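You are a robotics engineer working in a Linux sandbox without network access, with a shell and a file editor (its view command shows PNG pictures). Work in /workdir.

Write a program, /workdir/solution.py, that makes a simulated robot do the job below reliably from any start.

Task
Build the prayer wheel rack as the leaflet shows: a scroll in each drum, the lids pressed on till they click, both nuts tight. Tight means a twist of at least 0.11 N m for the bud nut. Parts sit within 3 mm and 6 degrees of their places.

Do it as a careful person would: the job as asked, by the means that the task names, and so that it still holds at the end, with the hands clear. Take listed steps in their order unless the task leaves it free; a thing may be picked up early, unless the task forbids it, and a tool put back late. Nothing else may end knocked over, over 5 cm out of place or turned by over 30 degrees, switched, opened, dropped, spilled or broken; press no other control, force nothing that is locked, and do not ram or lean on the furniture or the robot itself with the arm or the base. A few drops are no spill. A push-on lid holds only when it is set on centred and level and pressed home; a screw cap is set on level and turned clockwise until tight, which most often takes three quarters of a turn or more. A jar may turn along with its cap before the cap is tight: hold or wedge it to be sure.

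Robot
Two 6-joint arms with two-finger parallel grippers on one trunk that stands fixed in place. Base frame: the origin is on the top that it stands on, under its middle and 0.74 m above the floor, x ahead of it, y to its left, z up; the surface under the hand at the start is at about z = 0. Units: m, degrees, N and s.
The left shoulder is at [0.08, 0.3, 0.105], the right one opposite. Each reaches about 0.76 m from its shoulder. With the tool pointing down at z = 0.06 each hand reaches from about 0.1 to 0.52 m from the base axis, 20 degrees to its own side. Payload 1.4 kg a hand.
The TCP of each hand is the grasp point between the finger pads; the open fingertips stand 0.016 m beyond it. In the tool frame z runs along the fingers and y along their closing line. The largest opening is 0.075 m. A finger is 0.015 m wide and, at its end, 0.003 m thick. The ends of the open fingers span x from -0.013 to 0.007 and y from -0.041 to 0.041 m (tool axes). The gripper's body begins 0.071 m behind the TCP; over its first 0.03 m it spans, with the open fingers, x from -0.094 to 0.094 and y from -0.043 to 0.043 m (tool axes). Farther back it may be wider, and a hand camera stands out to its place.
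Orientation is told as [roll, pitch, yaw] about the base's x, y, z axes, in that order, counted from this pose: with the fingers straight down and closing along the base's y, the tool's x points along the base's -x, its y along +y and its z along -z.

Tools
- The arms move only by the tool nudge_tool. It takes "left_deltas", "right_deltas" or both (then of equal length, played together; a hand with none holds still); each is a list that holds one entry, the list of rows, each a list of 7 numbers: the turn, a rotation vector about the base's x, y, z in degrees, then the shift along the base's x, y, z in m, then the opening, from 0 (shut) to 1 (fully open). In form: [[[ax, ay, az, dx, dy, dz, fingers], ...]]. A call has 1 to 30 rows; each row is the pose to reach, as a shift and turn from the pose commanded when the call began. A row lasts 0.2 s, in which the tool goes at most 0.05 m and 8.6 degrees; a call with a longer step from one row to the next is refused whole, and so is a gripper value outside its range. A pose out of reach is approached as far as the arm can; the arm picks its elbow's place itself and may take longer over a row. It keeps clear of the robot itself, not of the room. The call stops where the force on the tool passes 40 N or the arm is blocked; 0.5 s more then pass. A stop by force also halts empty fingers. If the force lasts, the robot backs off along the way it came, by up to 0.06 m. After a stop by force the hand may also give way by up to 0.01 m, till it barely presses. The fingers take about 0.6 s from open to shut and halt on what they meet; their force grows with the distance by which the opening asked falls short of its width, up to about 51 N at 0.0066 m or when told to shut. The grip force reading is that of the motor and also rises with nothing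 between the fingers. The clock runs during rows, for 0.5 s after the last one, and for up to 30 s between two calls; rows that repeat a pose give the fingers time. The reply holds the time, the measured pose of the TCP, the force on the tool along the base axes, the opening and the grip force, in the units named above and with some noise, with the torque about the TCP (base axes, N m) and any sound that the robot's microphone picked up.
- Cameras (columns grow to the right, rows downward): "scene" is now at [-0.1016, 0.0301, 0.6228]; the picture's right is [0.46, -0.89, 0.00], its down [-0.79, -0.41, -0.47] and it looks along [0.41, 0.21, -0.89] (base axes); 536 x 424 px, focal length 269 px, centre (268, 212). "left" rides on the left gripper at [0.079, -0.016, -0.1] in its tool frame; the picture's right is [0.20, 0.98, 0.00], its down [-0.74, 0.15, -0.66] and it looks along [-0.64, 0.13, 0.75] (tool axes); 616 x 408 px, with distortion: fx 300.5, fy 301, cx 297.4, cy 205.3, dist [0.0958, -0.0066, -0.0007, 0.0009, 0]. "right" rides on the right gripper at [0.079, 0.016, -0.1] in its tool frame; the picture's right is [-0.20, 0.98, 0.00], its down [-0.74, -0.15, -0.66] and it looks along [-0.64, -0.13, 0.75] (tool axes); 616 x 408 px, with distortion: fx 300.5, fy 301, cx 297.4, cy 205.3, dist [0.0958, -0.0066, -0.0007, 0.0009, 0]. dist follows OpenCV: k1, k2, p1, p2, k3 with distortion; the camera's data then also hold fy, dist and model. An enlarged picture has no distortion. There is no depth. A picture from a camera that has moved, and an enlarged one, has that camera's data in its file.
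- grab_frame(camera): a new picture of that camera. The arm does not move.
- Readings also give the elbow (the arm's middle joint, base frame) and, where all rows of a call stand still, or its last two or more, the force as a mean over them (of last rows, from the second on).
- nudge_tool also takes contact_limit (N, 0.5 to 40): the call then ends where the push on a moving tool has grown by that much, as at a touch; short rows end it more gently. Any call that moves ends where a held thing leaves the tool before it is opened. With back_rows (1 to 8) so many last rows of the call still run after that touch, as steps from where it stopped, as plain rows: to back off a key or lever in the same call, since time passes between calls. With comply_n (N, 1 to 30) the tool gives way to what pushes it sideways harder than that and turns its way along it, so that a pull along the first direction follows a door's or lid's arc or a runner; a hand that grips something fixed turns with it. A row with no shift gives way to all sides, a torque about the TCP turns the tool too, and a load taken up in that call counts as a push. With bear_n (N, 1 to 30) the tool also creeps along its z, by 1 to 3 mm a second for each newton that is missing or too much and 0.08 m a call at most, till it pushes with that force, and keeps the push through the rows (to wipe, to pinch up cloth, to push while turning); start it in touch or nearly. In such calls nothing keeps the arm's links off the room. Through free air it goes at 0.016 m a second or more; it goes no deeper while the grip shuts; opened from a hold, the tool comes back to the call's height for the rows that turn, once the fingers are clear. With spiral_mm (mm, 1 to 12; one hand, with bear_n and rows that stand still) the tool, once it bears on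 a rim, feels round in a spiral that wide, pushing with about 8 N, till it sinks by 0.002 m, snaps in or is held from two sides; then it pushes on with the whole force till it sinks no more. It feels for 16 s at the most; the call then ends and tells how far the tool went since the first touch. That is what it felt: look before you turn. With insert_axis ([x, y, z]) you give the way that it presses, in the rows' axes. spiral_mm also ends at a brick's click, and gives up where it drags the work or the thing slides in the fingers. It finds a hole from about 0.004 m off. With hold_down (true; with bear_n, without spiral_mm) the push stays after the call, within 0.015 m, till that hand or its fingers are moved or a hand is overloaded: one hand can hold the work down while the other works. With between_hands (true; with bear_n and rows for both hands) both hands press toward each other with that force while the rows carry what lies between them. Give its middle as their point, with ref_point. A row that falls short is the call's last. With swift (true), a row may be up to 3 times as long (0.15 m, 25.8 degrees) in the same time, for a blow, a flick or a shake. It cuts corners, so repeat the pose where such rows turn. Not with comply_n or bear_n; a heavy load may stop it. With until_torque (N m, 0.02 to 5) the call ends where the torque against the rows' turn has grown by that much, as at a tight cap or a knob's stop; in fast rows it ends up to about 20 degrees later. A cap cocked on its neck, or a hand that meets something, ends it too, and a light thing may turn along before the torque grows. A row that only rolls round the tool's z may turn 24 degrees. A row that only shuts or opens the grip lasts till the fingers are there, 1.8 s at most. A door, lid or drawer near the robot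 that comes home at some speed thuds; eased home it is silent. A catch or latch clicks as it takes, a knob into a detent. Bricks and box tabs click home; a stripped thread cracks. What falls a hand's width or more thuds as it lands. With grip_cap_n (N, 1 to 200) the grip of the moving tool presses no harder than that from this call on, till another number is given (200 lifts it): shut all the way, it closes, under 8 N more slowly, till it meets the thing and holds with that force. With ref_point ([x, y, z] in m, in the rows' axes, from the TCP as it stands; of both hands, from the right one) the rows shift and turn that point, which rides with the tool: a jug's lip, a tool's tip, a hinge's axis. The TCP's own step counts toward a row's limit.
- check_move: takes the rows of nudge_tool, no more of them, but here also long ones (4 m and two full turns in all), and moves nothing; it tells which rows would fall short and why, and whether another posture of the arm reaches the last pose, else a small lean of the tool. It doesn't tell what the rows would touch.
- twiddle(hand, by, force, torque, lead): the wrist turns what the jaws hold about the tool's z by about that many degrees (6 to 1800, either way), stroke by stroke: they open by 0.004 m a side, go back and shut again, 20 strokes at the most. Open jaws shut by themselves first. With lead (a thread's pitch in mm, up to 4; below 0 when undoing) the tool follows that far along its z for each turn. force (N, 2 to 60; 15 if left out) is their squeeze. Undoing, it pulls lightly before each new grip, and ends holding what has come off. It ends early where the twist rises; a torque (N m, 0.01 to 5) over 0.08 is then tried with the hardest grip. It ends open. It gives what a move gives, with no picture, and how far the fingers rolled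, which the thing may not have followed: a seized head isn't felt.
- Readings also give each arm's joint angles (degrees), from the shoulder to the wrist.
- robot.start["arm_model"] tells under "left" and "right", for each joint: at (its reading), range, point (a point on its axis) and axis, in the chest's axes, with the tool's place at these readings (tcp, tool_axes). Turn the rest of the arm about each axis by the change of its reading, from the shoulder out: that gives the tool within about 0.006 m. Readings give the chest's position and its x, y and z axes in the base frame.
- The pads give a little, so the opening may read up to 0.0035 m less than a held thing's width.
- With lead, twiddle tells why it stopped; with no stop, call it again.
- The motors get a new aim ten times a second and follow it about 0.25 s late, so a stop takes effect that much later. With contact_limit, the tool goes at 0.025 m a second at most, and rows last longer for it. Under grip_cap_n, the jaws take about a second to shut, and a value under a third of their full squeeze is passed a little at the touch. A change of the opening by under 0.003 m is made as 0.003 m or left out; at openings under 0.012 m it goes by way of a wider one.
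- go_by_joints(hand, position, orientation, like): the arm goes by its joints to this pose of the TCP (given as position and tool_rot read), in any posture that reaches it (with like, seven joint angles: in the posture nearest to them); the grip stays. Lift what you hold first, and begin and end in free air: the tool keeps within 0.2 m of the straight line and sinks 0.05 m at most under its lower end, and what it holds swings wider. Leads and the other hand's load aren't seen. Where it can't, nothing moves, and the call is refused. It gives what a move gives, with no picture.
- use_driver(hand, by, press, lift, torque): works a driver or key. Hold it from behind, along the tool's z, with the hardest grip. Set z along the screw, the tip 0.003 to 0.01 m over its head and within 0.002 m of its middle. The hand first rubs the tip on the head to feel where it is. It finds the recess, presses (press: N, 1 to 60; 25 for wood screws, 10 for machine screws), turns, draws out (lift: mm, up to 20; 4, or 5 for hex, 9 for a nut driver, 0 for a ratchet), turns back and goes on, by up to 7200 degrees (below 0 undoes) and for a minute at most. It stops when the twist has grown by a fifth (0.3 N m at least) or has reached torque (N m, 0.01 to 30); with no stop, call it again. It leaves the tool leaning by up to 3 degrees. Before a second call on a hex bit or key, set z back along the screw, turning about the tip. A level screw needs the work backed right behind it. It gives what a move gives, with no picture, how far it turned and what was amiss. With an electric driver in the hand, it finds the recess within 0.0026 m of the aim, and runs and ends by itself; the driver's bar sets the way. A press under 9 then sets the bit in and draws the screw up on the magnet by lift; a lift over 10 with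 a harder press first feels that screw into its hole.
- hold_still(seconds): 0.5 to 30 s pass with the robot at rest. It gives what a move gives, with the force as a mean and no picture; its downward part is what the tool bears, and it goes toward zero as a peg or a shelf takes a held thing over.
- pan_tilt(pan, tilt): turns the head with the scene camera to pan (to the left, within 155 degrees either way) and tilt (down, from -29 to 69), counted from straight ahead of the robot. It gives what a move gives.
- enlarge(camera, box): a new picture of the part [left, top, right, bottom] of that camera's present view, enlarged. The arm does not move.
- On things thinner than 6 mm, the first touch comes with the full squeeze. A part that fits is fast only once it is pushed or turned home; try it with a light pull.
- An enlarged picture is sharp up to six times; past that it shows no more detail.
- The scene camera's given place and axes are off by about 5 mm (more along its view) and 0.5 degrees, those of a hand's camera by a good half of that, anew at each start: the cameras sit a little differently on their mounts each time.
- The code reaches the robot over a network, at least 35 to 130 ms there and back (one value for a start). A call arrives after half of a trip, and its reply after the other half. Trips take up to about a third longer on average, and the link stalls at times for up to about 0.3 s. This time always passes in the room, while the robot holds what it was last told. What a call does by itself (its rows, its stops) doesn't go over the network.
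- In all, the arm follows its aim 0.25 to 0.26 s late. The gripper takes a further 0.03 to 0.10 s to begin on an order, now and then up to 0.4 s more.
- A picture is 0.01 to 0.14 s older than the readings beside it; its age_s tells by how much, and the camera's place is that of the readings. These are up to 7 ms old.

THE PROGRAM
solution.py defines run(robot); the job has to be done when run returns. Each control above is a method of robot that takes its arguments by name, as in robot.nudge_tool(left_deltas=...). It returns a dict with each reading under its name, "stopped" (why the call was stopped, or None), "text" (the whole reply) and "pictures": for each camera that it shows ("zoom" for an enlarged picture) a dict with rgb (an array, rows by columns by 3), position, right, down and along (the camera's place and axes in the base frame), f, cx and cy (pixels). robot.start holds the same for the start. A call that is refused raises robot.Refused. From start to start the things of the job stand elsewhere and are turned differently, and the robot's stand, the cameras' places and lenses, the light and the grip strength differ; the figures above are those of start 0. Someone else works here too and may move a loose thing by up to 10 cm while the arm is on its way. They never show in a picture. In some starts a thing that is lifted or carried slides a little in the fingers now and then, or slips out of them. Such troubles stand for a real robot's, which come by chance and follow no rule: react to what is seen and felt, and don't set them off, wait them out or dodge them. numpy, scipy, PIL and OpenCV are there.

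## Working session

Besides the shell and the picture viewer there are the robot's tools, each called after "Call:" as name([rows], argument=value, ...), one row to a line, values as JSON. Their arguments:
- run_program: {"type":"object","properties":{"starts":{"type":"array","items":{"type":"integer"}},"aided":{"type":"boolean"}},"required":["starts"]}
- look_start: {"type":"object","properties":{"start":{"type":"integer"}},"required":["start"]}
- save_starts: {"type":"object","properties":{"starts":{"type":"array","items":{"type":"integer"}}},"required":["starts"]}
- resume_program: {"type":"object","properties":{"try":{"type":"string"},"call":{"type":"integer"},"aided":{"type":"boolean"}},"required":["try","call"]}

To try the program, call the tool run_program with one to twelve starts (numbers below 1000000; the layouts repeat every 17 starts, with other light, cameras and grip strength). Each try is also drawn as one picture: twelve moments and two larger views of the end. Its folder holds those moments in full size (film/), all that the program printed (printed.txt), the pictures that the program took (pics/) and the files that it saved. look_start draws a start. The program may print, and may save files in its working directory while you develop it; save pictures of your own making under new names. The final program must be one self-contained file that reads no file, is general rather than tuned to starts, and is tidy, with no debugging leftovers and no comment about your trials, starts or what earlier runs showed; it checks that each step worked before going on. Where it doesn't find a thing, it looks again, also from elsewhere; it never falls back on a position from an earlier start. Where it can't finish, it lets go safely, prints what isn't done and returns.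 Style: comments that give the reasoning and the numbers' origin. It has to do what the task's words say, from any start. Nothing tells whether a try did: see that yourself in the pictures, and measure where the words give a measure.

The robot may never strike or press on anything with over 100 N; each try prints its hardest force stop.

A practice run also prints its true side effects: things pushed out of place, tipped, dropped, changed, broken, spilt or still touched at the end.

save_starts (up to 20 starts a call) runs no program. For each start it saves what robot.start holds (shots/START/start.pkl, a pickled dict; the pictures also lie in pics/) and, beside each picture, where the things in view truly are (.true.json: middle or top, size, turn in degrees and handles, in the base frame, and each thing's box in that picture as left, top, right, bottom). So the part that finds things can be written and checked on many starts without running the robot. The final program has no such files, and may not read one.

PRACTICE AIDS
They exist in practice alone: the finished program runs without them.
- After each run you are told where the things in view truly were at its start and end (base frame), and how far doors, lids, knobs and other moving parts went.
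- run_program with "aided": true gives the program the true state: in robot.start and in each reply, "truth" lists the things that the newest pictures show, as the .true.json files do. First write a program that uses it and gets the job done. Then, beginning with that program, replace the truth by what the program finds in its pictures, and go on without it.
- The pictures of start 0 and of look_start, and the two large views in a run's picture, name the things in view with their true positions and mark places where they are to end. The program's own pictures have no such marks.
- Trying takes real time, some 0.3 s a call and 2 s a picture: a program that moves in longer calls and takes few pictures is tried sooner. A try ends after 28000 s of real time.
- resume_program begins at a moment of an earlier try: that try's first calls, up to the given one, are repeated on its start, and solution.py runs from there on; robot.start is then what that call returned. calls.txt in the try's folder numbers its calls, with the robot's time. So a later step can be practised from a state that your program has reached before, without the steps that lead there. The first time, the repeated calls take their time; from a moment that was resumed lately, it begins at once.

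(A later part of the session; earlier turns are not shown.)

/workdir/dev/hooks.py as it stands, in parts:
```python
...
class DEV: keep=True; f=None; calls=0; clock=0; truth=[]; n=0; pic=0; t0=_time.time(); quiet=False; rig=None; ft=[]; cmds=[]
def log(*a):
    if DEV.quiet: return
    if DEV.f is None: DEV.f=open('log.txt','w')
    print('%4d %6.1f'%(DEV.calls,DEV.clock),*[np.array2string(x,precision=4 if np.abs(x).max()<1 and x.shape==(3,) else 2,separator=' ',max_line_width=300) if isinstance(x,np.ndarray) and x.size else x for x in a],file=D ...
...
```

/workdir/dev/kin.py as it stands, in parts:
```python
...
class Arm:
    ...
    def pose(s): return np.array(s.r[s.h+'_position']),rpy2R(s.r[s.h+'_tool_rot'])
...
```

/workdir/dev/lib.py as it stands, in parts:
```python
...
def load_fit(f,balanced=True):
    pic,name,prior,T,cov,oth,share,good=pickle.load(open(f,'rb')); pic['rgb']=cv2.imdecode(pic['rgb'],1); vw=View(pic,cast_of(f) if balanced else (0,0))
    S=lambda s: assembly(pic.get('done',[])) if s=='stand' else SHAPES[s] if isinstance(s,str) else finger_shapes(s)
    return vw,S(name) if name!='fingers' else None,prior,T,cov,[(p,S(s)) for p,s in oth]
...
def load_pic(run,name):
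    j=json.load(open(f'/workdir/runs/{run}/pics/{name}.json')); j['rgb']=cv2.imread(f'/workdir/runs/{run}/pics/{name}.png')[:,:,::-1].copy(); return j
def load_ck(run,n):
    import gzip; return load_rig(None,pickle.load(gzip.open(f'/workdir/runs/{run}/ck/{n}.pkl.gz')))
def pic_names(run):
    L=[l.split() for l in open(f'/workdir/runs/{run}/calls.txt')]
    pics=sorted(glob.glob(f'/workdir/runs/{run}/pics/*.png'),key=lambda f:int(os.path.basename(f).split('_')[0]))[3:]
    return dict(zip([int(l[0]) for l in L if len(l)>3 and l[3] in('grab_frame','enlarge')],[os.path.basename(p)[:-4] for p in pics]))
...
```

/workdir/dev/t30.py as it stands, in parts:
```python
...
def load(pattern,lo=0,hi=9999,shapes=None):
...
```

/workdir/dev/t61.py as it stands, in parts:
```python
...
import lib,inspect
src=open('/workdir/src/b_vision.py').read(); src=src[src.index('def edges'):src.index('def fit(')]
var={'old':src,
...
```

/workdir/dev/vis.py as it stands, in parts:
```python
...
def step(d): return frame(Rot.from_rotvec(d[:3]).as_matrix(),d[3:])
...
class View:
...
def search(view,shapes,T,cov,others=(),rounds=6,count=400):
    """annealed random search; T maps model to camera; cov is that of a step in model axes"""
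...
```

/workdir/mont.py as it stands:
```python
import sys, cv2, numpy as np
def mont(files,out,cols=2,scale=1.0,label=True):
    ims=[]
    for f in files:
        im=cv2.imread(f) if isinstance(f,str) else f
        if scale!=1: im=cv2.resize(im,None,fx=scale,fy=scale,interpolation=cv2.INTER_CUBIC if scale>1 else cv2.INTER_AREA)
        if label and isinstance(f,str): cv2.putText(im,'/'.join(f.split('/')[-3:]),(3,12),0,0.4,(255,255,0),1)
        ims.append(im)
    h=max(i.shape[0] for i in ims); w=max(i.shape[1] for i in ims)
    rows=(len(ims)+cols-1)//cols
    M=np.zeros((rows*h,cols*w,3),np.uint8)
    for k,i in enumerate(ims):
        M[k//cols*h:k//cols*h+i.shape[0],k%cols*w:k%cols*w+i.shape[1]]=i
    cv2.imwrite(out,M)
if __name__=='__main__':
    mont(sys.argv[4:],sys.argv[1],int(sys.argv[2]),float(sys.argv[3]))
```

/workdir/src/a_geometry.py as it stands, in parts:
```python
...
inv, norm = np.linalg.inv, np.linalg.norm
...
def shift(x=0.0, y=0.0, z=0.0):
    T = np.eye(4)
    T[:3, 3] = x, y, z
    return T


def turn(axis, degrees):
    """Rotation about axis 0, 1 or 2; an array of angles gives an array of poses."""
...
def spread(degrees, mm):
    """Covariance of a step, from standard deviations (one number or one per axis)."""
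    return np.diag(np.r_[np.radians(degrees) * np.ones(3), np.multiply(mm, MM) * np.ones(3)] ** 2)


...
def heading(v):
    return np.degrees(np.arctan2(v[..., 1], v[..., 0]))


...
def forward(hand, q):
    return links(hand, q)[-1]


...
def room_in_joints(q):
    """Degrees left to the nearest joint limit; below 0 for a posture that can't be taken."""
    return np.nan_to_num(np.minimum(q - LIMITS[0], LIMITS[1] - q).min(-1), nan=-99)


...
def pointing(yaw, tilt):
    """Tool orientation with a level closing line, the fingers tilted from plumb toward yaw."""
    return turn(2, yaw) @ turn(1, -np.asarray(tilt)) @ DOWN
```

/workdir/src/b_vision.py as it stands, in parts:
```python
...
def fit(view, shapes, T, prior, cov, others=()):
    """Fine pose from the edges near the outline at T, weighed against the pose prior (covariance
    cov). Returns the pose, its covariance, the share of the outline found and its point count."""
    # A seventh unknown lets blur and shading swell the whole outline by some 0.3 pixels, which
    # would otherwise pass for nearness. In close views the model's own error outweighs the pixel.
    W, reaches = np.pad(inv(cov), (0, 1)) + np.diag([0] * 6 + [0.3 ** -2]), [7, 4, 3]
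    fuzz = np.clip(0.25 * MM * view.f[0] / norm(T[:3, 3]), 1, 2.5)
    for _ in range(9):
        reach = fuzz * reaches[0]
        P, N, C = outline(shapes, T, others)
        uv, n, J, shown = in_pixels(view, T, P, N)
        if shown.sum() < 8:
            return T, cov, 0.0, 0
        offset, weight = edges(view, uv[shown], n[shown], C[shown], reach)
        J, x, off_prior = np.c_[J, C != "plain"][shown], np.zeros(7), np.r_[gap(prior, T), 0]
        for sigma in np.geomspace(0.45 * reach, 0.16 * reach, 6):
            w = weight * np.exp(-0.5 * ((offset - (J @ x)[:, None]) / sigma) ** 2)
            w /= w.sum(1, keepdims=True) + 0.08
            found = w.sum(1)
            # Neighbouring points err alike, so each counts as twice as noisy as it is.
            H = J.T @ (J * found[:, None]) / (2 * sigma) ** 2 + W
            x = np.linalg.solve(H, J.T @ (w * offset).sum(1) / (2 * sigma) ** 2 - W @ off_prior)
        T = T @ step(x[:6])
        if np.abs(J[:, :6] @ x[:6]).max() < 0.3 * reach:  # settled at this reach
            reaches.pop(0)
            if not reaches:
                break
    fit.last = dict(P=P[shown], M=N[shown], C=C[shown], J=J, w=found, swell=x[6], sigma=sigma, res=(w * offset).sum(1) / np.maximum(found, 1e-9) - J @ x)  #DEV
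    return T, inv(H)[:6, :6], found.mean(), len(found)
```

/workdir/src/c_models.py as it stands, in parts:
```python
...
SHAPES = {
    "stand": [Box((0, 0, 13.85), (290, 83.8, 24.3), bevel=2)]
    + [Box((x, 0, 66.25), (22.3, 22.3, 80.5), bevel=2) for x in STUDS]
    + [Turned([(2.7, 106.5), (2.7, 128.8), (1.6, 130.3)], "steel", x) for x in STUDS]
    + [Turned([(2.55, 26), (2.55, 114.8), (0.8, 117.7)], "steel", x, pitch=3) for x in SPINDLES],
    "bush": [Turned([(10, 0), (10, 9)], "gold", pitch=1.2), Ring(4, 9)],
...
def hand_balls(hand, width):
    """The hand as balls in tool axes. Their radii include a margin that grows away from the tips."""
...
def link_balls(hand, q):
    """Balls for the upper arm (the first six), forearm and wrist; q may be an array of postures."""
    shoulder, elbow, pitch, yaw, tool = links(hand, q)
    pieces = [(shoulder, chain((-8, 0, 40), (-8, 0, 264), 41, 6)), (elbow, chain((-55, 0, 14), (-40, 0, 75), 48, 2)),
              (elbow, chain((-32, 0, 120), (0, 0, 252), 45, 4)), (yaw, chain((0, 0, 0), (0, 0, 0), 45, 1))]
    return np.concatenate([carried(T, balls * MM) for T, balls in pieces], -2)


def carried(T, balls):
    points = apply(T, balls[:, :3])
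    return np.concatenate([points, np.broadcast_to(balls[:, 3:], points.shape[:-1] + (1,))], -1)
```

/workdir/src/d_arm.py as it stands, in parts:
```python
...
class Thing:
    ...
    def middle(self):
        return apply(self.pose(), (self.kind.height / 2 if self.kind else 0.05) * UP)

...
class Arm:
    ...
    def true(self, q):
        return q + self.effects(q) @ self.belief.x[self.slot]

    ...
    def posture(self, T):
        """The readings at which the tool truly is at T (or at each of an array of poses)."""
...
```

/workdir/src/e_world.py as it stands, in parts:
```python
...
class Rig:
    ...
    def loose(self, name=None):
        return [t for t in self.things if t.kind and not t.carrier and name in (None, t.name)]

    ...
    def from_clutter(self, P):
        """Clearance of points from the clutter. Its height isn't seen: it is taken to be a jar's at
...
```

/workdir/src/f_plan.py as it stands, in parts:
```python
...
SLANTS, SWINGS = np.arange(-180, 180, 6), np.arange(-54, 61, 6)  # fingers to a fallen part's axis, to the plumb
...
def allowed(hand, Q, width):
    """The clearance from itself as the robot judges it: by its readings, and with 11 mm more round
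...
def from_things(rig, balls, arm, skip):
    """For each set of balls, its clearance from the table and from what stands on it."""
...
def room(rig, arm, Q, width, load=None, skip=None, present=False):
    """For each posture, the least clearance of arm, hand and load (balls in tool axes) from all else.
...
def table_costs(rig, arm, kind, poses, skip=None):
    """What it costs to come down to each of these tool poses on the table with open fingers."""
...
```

```bash
cd /workdir; cat > /tmp/t.py <<'E'
import sys; sys.path.insert(0,'/workdir/dev'); exec(open('/workdir/dev/lib.py').read())
DEV.quiet=True
def ld(f):
    try: return load_fit(f)
    except Exception as e: return load_fit(f,False)
def al():
    F=fit.last; w=F['M'][:,0]**2; return (w*F['w']).sum()/max(w.sum(),1e-9),w.sum()
for run in ('028_start157','031_start154'):
    for f in sorted(glob.glob('/workdir/runs/'+run+'/fits/*_rail_*.pkl')):
        vw,S,prior,T,cov,oth=ld(f); T2,_,sh,n=fit(vw,S,T,prior,cov,oth)
        if al()[0]<0.72: print(f[-30:],'%.2f %.2f'%(sh,al()[0]))
rng=np.random.default_rng(0)
for run in sorted(glob.glob('runs/03[13]*')):
    out=[]; fs=sorted(glob.glob('/workdir/'+run+'/fits/*_stand_*.pkl'))
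    if '164' in run: continue
    for f in fs[::5]:
        if pickle.load(open(f,'rb'))[6]<0.42: continue
        vw,S,prior,T,cov,oth=ld(f)
        T2,_,sh,n=fit(vw,S,T,prior,cov,oth); a=al()
        D=shift(rng.choice([-1,1])*rng.uniform(0.02,0.09)); _,_,sh2,n2=fit(vw,S,T@D,T@D,cov,oth); 
        out.append((sh,*a,sh2,al()[0] if n2 else 0))
    o=np.array(out); P=lambda k,q: np.round(np.percentile(o[:,k],q),2)
    print(run[5:],len(o),'share',P(0,[0,50]),'along',P(1,[0,10,50]),'w',P(2,[0,50]),'| shifted: share',P(3,[50,90,100]),'along',P(4,[50,90,100]))
E
OMP_NUM_THREADS=1 python /tmp/t.py
```

```text
tart157/fits/0908_rail_492.pkl 0.55 0.62
tart157/fits/0908_rail_493.pkl 0.63 0.51
tart157/fits/0908_rail_494.pkl 0.60 0.65
tart157/fits/0911_rail_495.pkl 0.62 0.66
tart157/fits/0914_rail_498.pkl 0.68 0.70
tart154/fits/0792_rail_330.pkl 0.52 0.44
tart154/fits/0792_rail_331.pkl 0.78 0.59
031_start154 26 share [0.45 0.77] along [0.32 0.65 0.81] w [ 0.64 33.  ] | shifted: share [0.34 0.5  0.68] along [0.19 0.46 0.57]
031_start156 30 share [0.49 0.77] along [0.34 0.58 0.81] w [ 0.44 26.44] | shifted: share [0.31 0.44 0.78] along [0.16 0.32 0.39]
031_start159 23 share [0.69 0.77] along [0.08 0.68 0.84] w [ 0.45 17.81] | shifted: share [0.31 0.54 0.79] along [0.13 0.36 0.55]
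031_start160 33 share [0.47 0.78] along [0.38 0.57 0.82] w [ 0.36 31.36] | shifted: share [0.39 0.61 0.87] along [0.15 0.36 0.52]
031_start185 11 share [0.49 0.72] along [0.46 0.47 0.71] w [13.19 52.54] | shifted: share [0.24 0.33 0.49] along [0.17 0.37 0.39]
031_start186 34 share [0.47 0.79] along [0.45 0.63 0.74] w [ 0.74 32.23] | shifted: share [0.36 0.5  0.78] along [0.13 0.29 0.62]
033_start163 27 share [0.64 0.79] along [0.57 0.62 0.79] w [ 0.58 34.  ] | shifted: share [0.29 0.55 0.72] along [0.17 0.27 0.35]
033_start166 24 share [0.68 0.85] along [0.   0.62 0.83] w [ 0.  25.2] | shifted: share [0.36 0.5  0.89] along [0.19 0.33 0.62]
033_start167 36 share [0.56 0.68] along [0.   0.62 0.74] w [ 0.   16.09] | shifted: share [0.35 0.47 0.89] along [0.19 0.28 0.42]
033_start174 29 share [0.44 0.78] along [0.41 0.63 0.81] w [ 0.43 30.36] | shifted: share [0.38 0.51 0.59] along [0.16 0.39 0.49]
033_start195 6 share [0.54 0.72] along [0.55 0.55 0.65] w [ 9.27 42.16] | shifted: share [0.27 0.65 0.67] along [0.2 0.4 0.6]
```

```bash
cd /workdir; python - <<'E'
import sys; sys.path.insert(0,'/workdir/dev'); from ed import *
sub('b_vision','''    return T, inv(H)[:6, :6], found.mean(), len(found)''','''    # Rail and stand have long edges that fit as well when shifted lengthwise, so their ends, posts
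    # and holes have to be found too. The rail's grain alone passes for some 0.6 of these points.
    share, across = found.mean(), N[shown, 0] ** 2
    if shapes[0].colour == "red" and across.sum() > 2:
        share = min(share, (found @ across - 0.6) / across.sum())
    return T, inv(H)[:6, :6], share, len(found)''')
E
cat > /tmp/t.py <<'E'
import sys; sys.path.insert(0,'/workdir/dev'); exec(open('/workdir/dev/lib.py').read())
DEV.quiet=True
def ld(f):
    try: return load_fit(f)
    except Exception as e: return load_fit(f,False)
for run in sys.argv[1:]:
    out={}
    for f in sorted(glob.glob('/workdir/'+run+'/fits/*_stand_*.pkl')+glob.glob('/workdir/'+run+'/fits/*_rail_*.pkl')):
        if pickle.load(open(f,'rb'))[6]<0.42: continue
        vw,S,prior,T,cov,oth=ld(f)
        T2,_,sh,n=fit(vw,S,T,prior,cov,oth); F=fit.last; k=os.path.basename(f)[:9]
        out[k]=max(out.get(k,(0,)),(sh,F['w'].mean(),(F['M'][:,0]**2).sum()))
    print(run[5:],len(out),'below .62: %d -> %d'%(sum(v[1]<.62 for v in out.values()),sum(v[0]<.62 for v in out.values())),' '.join('%s:%.2f/%.2f/%.1f'%(k,*v) for k,v in out.items() if v[0]<0.47 and v[0]<v[1]-0.01)[:400])
    if '033' in run:
        r=run[5:]; names=pic_names(r); cks=sorted(int(f.split('/')[-1].split('.')[0]) for f in glob.glob(run+'/ck/*')); rig=load_ck(r,cks[0]); o=[]
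        for l in open(run+'/log.txt'):
            w=l.split()
            if w[2:3]==['fit'] and w[4]=='scene' and w[3] in('rail','stand') and int(w[0])<cks[0]:
                vw=View(load_pic(r,names[int(w[0])]),rig.casts['scene']); t=[t for t in rig.things if t.name==w[3]][0]
                T=inv(vw.told@step(rig.belief.x[rig.head_mount]))@t.pose(); cov=spread(1,8); T=search(vw,t.shapes,T,cov); sh=fit(vw,t.shapes,T,T,cov)[2]; o.append('%s %.2f/%.2f'%(w[3],sh,fit.last['w'].mean()))
        print('   scene',o)
E
export OMP_NUM_THREADS=1; ls -d runs/03[13]* | xargs -P2 -n6 python /tmp/t.py
```

```text
031_start154 133 below .62: 7 -> 14 0096_stan:0.33/0.45/85.5 0163_stan:0.40/0.50/60.4
031_start156 148 below .62: 6 -> 35 0073_stan:0.33/0.49/81.8
033_start163 139 below .62: 9 -> 21 0064_stan:0.33/0.51/67.7 0137_stan:0.39/0.57/98.8 0183_stan:0.37/0.50/60.6 0232_stan:0.40/0.55/85.4 0277_stan:0.45/0.54/54.9 0319_stan:0.42/0.55/81.9
   scene ['stand 0.77/0.77', 'rail 0.71/0.71', 'stand 0.75/0.75', 'stand 0.74/0.74']
033_start164 145 below .62: 42 -> 58 0102_stan:0.44/0.59/34.9 0234_stan:0.40/0.50/53.9 0652_stan:0.45/0.52/65.9 0662_rail:0.35/0.72/6.3 0665_rail:0.36/0.64/5.1 0668_rail:0.35/0.65/6.5 0672_rail:0.37/0.57/6.3 0676_rail:0.30/0.57/6.3 0679_rail:0.30/0.56/6.3 0682_rail:0.32/0.58/6.3 0691_rail:0.35/0.63/5.5 0694_rail:0.36/0.55/5.3 0697_rail:0.29/0.56/6.2 0700_rail:0.35/0.58/5.4 0703_rail:0.32/0.61/5.6 0706_rail:0.32/0.59/6.0 0709_rail:0.3
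   scene ['stand 0.74/0.74', 'rail 0.76/0.76', 'stand 0.74/0.74', 'stand 0.73/0.73']
033_start166 129 below .62: 2 -> 16 
   scene ['stand 0.67/0.67', 'rail 0.76/0.76', 'stand 0.47/0.47']
033_start167 150 below .62: 24 -> 33 0188_stan:0.47/0.62/91.2 0727_stan:0.39/0.44/31.1
   scene ['stand 0.62/0.62', 'rail 0.59/0.59', 'stand 0.74/0.74']
033_start174 156 below .62: 4 -> 14 0170_stan:0.47/0.55/85.4 0308_stan:0.42/0.77/4.6 0324_stan:0.38/0.83/4.6 0328_stan:0.46/0.73/5.2 0429_stan:0.39/0.44/50.2
   scene ['stand 0.73/0.77', 'rail 0.87/0.90', 'stand 0.64/0.72', 'stand 0.71/0.71']
033_start195 24 below .62: 3 -> 7 
   scene ['stand 0.70/0.70', 'rail 0.59/0.59', 'stand 0.72/0.72']Traceback (most recent call last):
  File "/tmp/t.py", line 13, in <module>
    print(run[5:],len(out),'below .62: %d -> %d'%(sum(v[1]<.62 for v in out.values()),sum(v[0]<.62 for v in out.values())),' '.join('%s:%.2f/%.2f/%.1f'%(k,*v) for k,v in out.items() if v[0]<0.47 and v[0]<v[1]-0.01)[:400])
                                                  ~~~^^^^^^^^^^^^^^^^^^^^^^^^^^^^^^^^
  File "/tmp/t.py", line 13, in <genexpr>
    print(run[5:],len(out),'below .62: %d -> %d'%(sum(v[1]<.62 for v in out.values()),sum(v[0]<.62 for v in out.values())),' '.join('%s:%.2f/%.2f/%.1f'%(k,*v) for k,v in out.items() if v[0]<0.47 and v[0]<v[1]-0.01)[:400])
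                                                      ~^^^
IndexError: tuple index out of range
```

```bash
cd /workdir; python - <<'E'
import sys; sys.path.insert(0,'/workdir/dev'); from ed import *
cut('b_vision','''    # Rail and stand have long edges''','''    return T, inv(H)[:6, :6], share''','''    # The rail's long edges fit as well when it is shifted lengthwise, so its ends and holes have to
    # be found too. Mere grain passes for up to half of these small edges, hence the deduction.
    share, across = found.mean(), N[shown, 0] ** 2
    if shapes is SHAPES["rail"] and across.sum() > 1:
        share = min(share, found @ across / across.sum() - 0.1)
''')
E
tail -8 src/b_vision.py | cut -c1-130; cat > /tmp/t.py <<'E'
import sys; sys.path.insert(0,'/workdir/dev'); exec(open('/workdir/dev/lib.py').read())
DEV.quiet=True
cks=sorted(int(f.split('/')[-1].split('.')[0]) for f in glob.glob('runs/033_start195/ck/*')); print(cks[10:20])
rig=load_ck('033_start195',[c for c in cks if c>=308][0]); part=[p for p in rig.loose() if p.tilt][0]; kind=part.kind
print(part.middle(),heading(part.anchor[:3,0]), 'clutter',rig.from_clutter(part.middle()*[1,1,0]))
holds = shift(z=kind.waist) @ pointing(0, SLANTS) @ shift(*-kind.pad)
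for roll in (0,-12,12,-24,24):
  poses=part.pose()@turn(2,np.array((0,180))+roll)@holds[:,None]; down=poses[...,2,2]<-0.6; P=poses[down]
  for arm in rig.arms:
    Q=arm.posture(P); ok=room_in_joints(Q)>2; Q=Q[ok]
    if len(Q): 
        tr=arm.true(Q); B=np.concatenate([carried(forward(arm.hand,tr),hand_balls(arm.hand,0.07)),link_balls(arm.hand,tr)[:,6:]],1)
        print(roll,arm.hand,len(P),ok.sum(),'allowed %.3f things %.3f room %.3f'%(allowed(arm.hand,Q,0.07).max(),from_things(rig,B,arm,part).max(),room(rig,arm,Q,0.07,skip=part).max()),'cost %.2f'%table_costs(rig,arm,kind,P,part).min())
    else: print(roll,arm.hand,'none')
E
python /tmp/t.py; ls runs/033_start195/film
```

```text
                break
    fit.last = dict(P=P[shown], M=N[shown], C=C[shown], J=J, w=found, swell=x[6], sigma=sigma, res=(w * offset).sum(1) / np.maximu
    # The rail's long edges fit as well when it is shifted lengthwise, so its ends and holes have to
    # be found too. Mere grain passes for up to half of these small edges, hence the deduction.
    share, across = found.mean(), N[shown, 0] ** 2
    if shapes is SHAPES["rail"] and across.sum() > 1:
        share = min(share, found @ across / across.sum() - 0.1)
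    return T, inv(H)[:6, :6], share, len(found)
[228, 234, 239, 280, 308, 327, 340, 354, 368, 382]
[-0.107 -0.006  0.027] 110.62900902192195 clutter 0.19605475664138794
0 left 34 17 allowed -0.028 things 0.027 room -0.028 cost inf
0 right 34 12 allowed -0.025 things 0.027 room -0.025 cost inf
-12 left 34 17 allowed -0.026 things 0.020 room -0.026 cost inf
-12 right 34 11 allowed -0.022 things 0.020 room -0.022 cost inf
12 left 34 18 allowed -0.029 things 0.020 room -0.029 cost inf
12 right 34 12 allowed -0.034 things 0.020 room -0.034 cost inf
-24 left 34 16 allowed -0.024 things 0.013 room -0.024 cost inf
-24 right 34 11 allowed -0.018 things 0.013 room -0.018 cost inf
24 left 34 18 allowed -0.028 things 0.013 room -0.028 cost inf
24 right 34 12 allowed -0.031 things 0.013 room -0.031 cost inf
00_0s.png
01_126s.png
02_314s.png
03_351s.png
04_383s.png
05_399s.png
06_416s.png
07_432s.png
08_449s.png
09_457s.png
10_465s.png
11_470s.png
```

View /workdir/runs/033_start195/film.png

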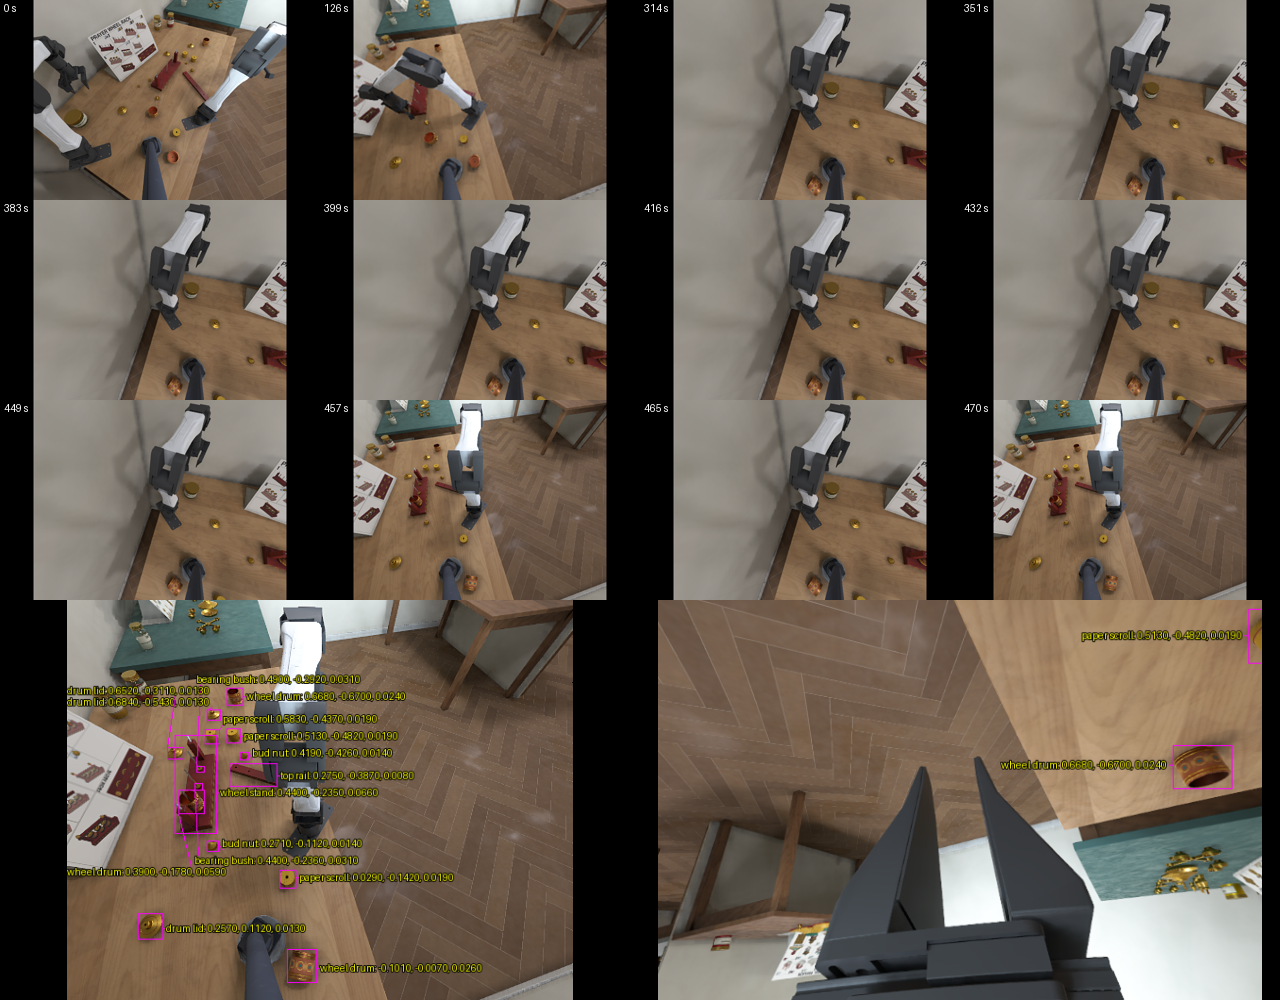

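```bash
cd /workdir && wc -l src/*.py && ls dev bak && cat src/h_job.py
```

```text
   151 src/a_geometry.py
   334 src/b_vision.py
   152 src/c_models.py
   316 src/d_arm.py
   398 src/e_world.py
   485 src/f_plan.py
   381 src/g_skills.py
   242 src/h_job.py
  2459 total
bak:
src_012
src_016
src_020
src_022
src_025
src_026pre
src_027pre
src_028
src_029pre
src_030
src_032

dev:
__pycache__
calib.pkl
calib2.pkl
collect.py
dims.py
ed.py
fake.py
fing.pkl
hooks.py
kin.py
layouts.json
lib.py
plan_test.py
rake_test.py
slides.py
t1.py
t10.py
t11.py
t12.py
t13.py
t14.py
t15.py
t16.py
t17.py
t18.py
t19.py
t2.py
t20.py
t21.py
t22.py
t23.py
t24.py
t25.py
t26.py
t27.py
t3.py
t30.py
t31.py
t32.py
t33.py
t34.py
t35.py
t36.py
t37.py
t4.py
t40.py
t41.py
t42.py
t5.py
t50.py
t51.py
t52.py
t6.py
t60.py
t61.py
t62.py
t7.py
t70.py
t71.py
t72.py
t73.py
t74.py
t75.py
t76.py
t8.py
t9.py
turn_test.py
vis.py
x_drum.py
x_fall.py
x_fric.py
x_nut.py
x_probe.py
x_rake.py
x_res.py
x_tmp.py


# ---------------------------------------------------------------------------------------------
# The job
# ---------------------------------------------------------------------------------------------

PATIENCE = 24  # moves spent on one part after which the job is given up


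def glance(rig, arm):
    """Take in what a hand's camera sees from where it is."""
    view = rig.picture(arm)
    for thing in [rig.stand] + rig.loose():
        if rig.in_sight(view, thing) and norm((thing.pose() - view.camera())[:3, 3]) < 0.6:
            rig.observe(view, thing)
    rig.scan(view)
    rig.note_table(view)


def explore(rig, names, glances):
    """As long as parts are missing, look with the hands' cameras where the table wasn't seen bare."""
    def near(points, reach):
        return np.exp(-(np.min([norm((GRID - point)[..., :2], axis=-1) for point in points], 0) / reach) ** 2)

    for arm in rig.arms:
        if any(map(rig.missing, names)) and not arm.load:
            glance(rig, arm)
    # Parts stand within some 0.2 m of one another, and one that fell is most likely close by.
    # Most of what looks like clutter is clutter, but a part may stand hidden behind it.
    worth = near([thing.middle() for thing in rig.things], 0.18)
    worth += sum(8 * near([point], 0.12) for name, point in rig.lost.items() if rig.missing(name))
    worth *= (from_bases(GRID) < 0.78) * (0.15 + (rig.clutter > 0)) * (norm(GRID, axis=-1) > 0.05)
    for body in FEET + rig.things:
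        worth[body.distance(GRID) < 0.015] = 0
    for _ in range(glances):
        if not any(map(rig.missing, names)):
            break
        unseen = cv2.GaussianBlur(worth * ~rig.searched, (0, 0), 2)
        cells = np.unravel_index(np.argsort(-unseen, None)[:400], unseen.shape)
        point = GRID[cells][0]
        worth *= 1 - 0.9 * near([point], 0.06)
        log("explore", point, unseen.max(), [n for n in names if rig.missing(n)])  #DEV
        with contextlib.suppress(Setback):
            arm, posture = vantage(rig, point + 0.01 * UP, (0.22, 0.3, 0.42, 0.56),
                                   lambda cameras: coverage(cameras, GRID[cells]) @ unseen[cells] / unseen[cells].sum())
            travel(rig, arm, posture)
            worth[cells] *= 1 - 0.6 * (coverage(arm.pose() @ arm.lens, GRID[cells]) > 0)
            glance(rig, arm)


def look_on_stand(rig, kind):
    """A part that fell over its spindle or stud, and isn't on the table, may have dropped onto it."""
    for place in rig.open_places(kind.name) if kind.name in rig.lost else ():
        part = Thing(rig.belief, kind.name, np.eye(4), on_table(1))
        part.put(rig.stand, shift(place * MM, 0, kind.rest), spread((1, 1, 0.1), (0.5, 0.5, 2)))
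        if rig.missing(kind.name) and norm((part.middle() - rig.lost[kind.name])[:2]) < 0.03:
            top = apply(part.pose(), (kind.height + 0.02) * UP)
            arm, posture = vantage(rig, top, (0.22, 0.3), lambda cameras: coverage(cameras, top[None])[:, 0])
            travel(rig, arm, posture)
            view = look(rig, arm, rig.stand)
            if rig.observe(rig.closer(view, part.middle(), part.size), part):
                part.place = place
                rig.things.append(part)
                if kind.name not in ("lid", "nut") and height_left(rig, part) < 3 * MM:
                    rig.finish(part)


def calibrate(rig, arm):
    """Learn an arm's errors by looking at the stand from three postures, at first from well clear."""
    visited = []
    for margin in (0.07, 0.05, 0.04):
        Q = outlooks(rig, arm, rig.stand.middle(), (0.26, 0.33, 0.42, 0.52), margin)
        if len(Q):
            novelty = np.min([norm(Q - q, axis=1) for q in visited], 0) if visited else -norm(Q - tucked(arm, 0), axis=1)
            visited.append(Q[np.argmax(np.minimum(novelty, 70) - 0.1 * norm(Q - arm.q, axis=1))])
            with contextlib.suppress(Setback):
                travel(rig, arm, visited[-1])
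                rig.observe(rig.picture(arm), rig.stand, *ON_TABLE)
            report(rig, arm)  #DEV


def prepare(rig):
    """Draw the arms in, turn them out of the scene camera's way as far as walls allow, and find the things."""
    for arm in rig.arms[::-1]:
        rig.observe_fingers(rig.picture(arm))
        start = arm.pose()
        with contextlib.suppress(Setback):
            arm.swing([arm.posture(lifted(arm, shift(*-0.08 * (start[:3, 3] - base_of(arm.hand))) @ start, 0.05)),
                       tucked(arm, arm.q[0])])
        rig.note_table(rig.overview(60 * SIDE[arm.hand]))
    for outward in (60, 0, 30):
        if not rig.stand:
            for arm in rig.arms:
                Q = np.array([tucked(arm, angle * SIDE[arm.hand]) for angle in np.linspace(outward, 0, 5)])
                with contextlib.suppress(Setback):
                    arm.swing([Q[np.minimum(room(rig, arm, Q, OPEN), 0.015).argmax()]])
            rig.survey()
    if not rig.stand:
        raise Setback("the stand wasn't found")
    for arm in rig.arms:
        calibrate(rig, arm)
        view = rig.overview(60 * SIDE[arm.hand])  # with the arm over here, what it hid comes into view
        rig.scan(view)
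        rig.note_table(view)
        with contextlib.suppress(Setback):
            park(rig, arm)
    explore(rig, KINDS, 4)


def out_of_reach(rig, kind, setbacks):
    """A part that should be raked in now. The rail is the rake, so the nuts are seen to before it goes on.
    What a hand can just about get at is raked too, but taken as it is at every third try."""
    parts = rig.loose("nut" if kind.name == "rail" else kind.name) if rig.open_places("rail") else []
    far = [part for part in parts if from_bases(part.middle()) > HANDY + 0.02 and (9 if setbacks % 3 < 2 else np.inf)
           <= (9 if part.tilt else hold_costs(rig, part, part.pose())[0].min())]
    return far[0] if far and (kind.name == "rail" or far == parts) else None


def advance(rig, kind, setbacks):
    """Do the next thing that brings a part of this kind nearer to being fast in its place."""
    places, far = rig.open_places(kind.name), out_of_reach(rig, kind, setbacks)
    holder = next((arm for arm in rig.arms if arm.load), None)
    doubtful = [part for part in rig.loose(kind.name) if part.doubtful]
    fallen = [part for part in rig.loose(kind.name) if part.tilt]
    if holder and setbacks % 2 and holder.load.kind is kind and not (far and kind.name == "rail"):
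        put_on(rig, holder, places)
    elif holder:  # a second try didn't help, so the part is taken anew
        set_down(rig, holder, free_spots(rig, holder.load))
    elif rig.seated(kind.name):
        (tighten if kind.name == "nut" else reseat)(rig, rig.seated(kind.name)[0])
    elif far and rig.loose("rail"):
        rake(rig, far)
    elif doubtful:
        inspect(rig, doubtful[0])
    elif fallen:
        arm, *how, spots = choose_turn(rig, fallen[0])
        take(rig, arm, *how)
        set_down(rig, arm, spots)
    elif rig.loose(kind.name):
        k, arm, *how, spot = choose(rig, rig.loose(kind.name), [giving(rig, kind, place) for place in places])
        take(rig, arm, *how)
        if spot is None:
            put_on(rig, arm, [places[k]])
        else:
            set_down(rig, arm, [spot])
    else:
        raise Setback(f"no {kind.name} is to be found")


def back_off(rig, arm):
    """Lift a hand clear of whatever it was at. It keeps its load, unless that is on the stand."""
    if arm.aim is not None:
        arm.shunned, arm.aim = arm.shunned + [arm.aim], None
    if arm.load and arm.load.place is not None:
        with contextlib.suppress(Setback):  # if it isn't home, it stays on the list
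            leave(rig, arm)
    if arm.load:
        try:
            check_grip(arm, arm.load.kind)
        except Setback:
            rig.lose(arm.load, fell=True)
            arm.load = None
    if not arm.load and arm.opening == 0:
        arm.set_fingers(arm.width + 0.012)
    low = carried(arm.pose(), hand_balls(arm.hand, arm.width))[:, 2].min()
    low = min(low, *carried(arm.pose(), burden(arm))[:, 2]) if arm.load else low
    if low < 0.15:  # the stand with its nuts is that high
        rise(arm, 0.16 - low)
        arm.lose_track()
    try:
        park(rig, arm)
    except Setback:  # the other arm may have to make way first
        park(rig, rig.other(arm), arm.balls(every=10))
        park(rig, arm)


def lower_first(rig):
    """The hand that was at work has to leave first, for the other one may be making room for it."""
    return sorted(rig.arms, key=lambda arm: tip_height(arm.pose()))


def recover(rig, kind):
    """Clear the hands out of the way and look at everything again."""
    for arm in lower_first(rig):
        back_off(rig, arm)
    rig.searched[:] = False
    rig.survey()
    explore(rig, [kind.name], 3)
    look_on_stand(rig, kind)
    explore(rig, [kind.name], 5)


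def build(rig):
    """Put the parts on kind by kind. Whatever goes wrong, the answer is to back off and look again."""
    for kind in KINDS.values():
        while rig.open_places(kind.name):
            done, setbacks, troubled = len(rig.done), 0, False
            for _ in range(PATIENCE):
                try:
                    if troubled:
                        recover(rig, kind)
                    troubled = False
                    checkpoint(rig, kind.name)  #DEV
                    if len(rig.done) == done:
                        advance(rig, kind, setbacks)
                except (Setback, ValueError, IndexError) as trouble:
                    log("SETBACK", trouble, "" if isinstance(trouble, Setback) else crash())  #DEV
                    print(f"{kind.name}: {trouble}")
                    setbacks, troubled = setbacks + 1, True
                if len(rig.done) > done and not troubled:
                    break
            else:
                return


def stow(rig):
    """Leave both hands empty and clear of the work."""
    for arm in lower_first(rig):
        for _ in range(3):
            with contextlib.suppress(Setback):
                back_off(rig, arm)
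            if arm.load:
                with contextlib.suppress(Setback):
                    set_down(rig, arm, free_spots(rig, arm.load))
            elif tip_height(arm.pose()) > 0.17:
                break


def run(robot):
    rig = Rig(robot)
    try:
        prepare(rig)
    except Setback as trouble:
        log("SETBACK", trouble)  #DEV
        print(f"at the start: {trouble}")
    report(rig)  #DEV
    if rig.stand:
        build(rig)
        stow(rig)
    undone = [f"{len(rig.open_places(name))} x {name}" for name in KINDS if rig.open_places(name)]
    print("Not done: " + ", ".join(undone) if undone else "The rack is built.")
    log("FINISHED", undone, "real %.0f cpu %.0f" % (_time.time() - DEV.t0, _time.process_time()))  #DEV
```

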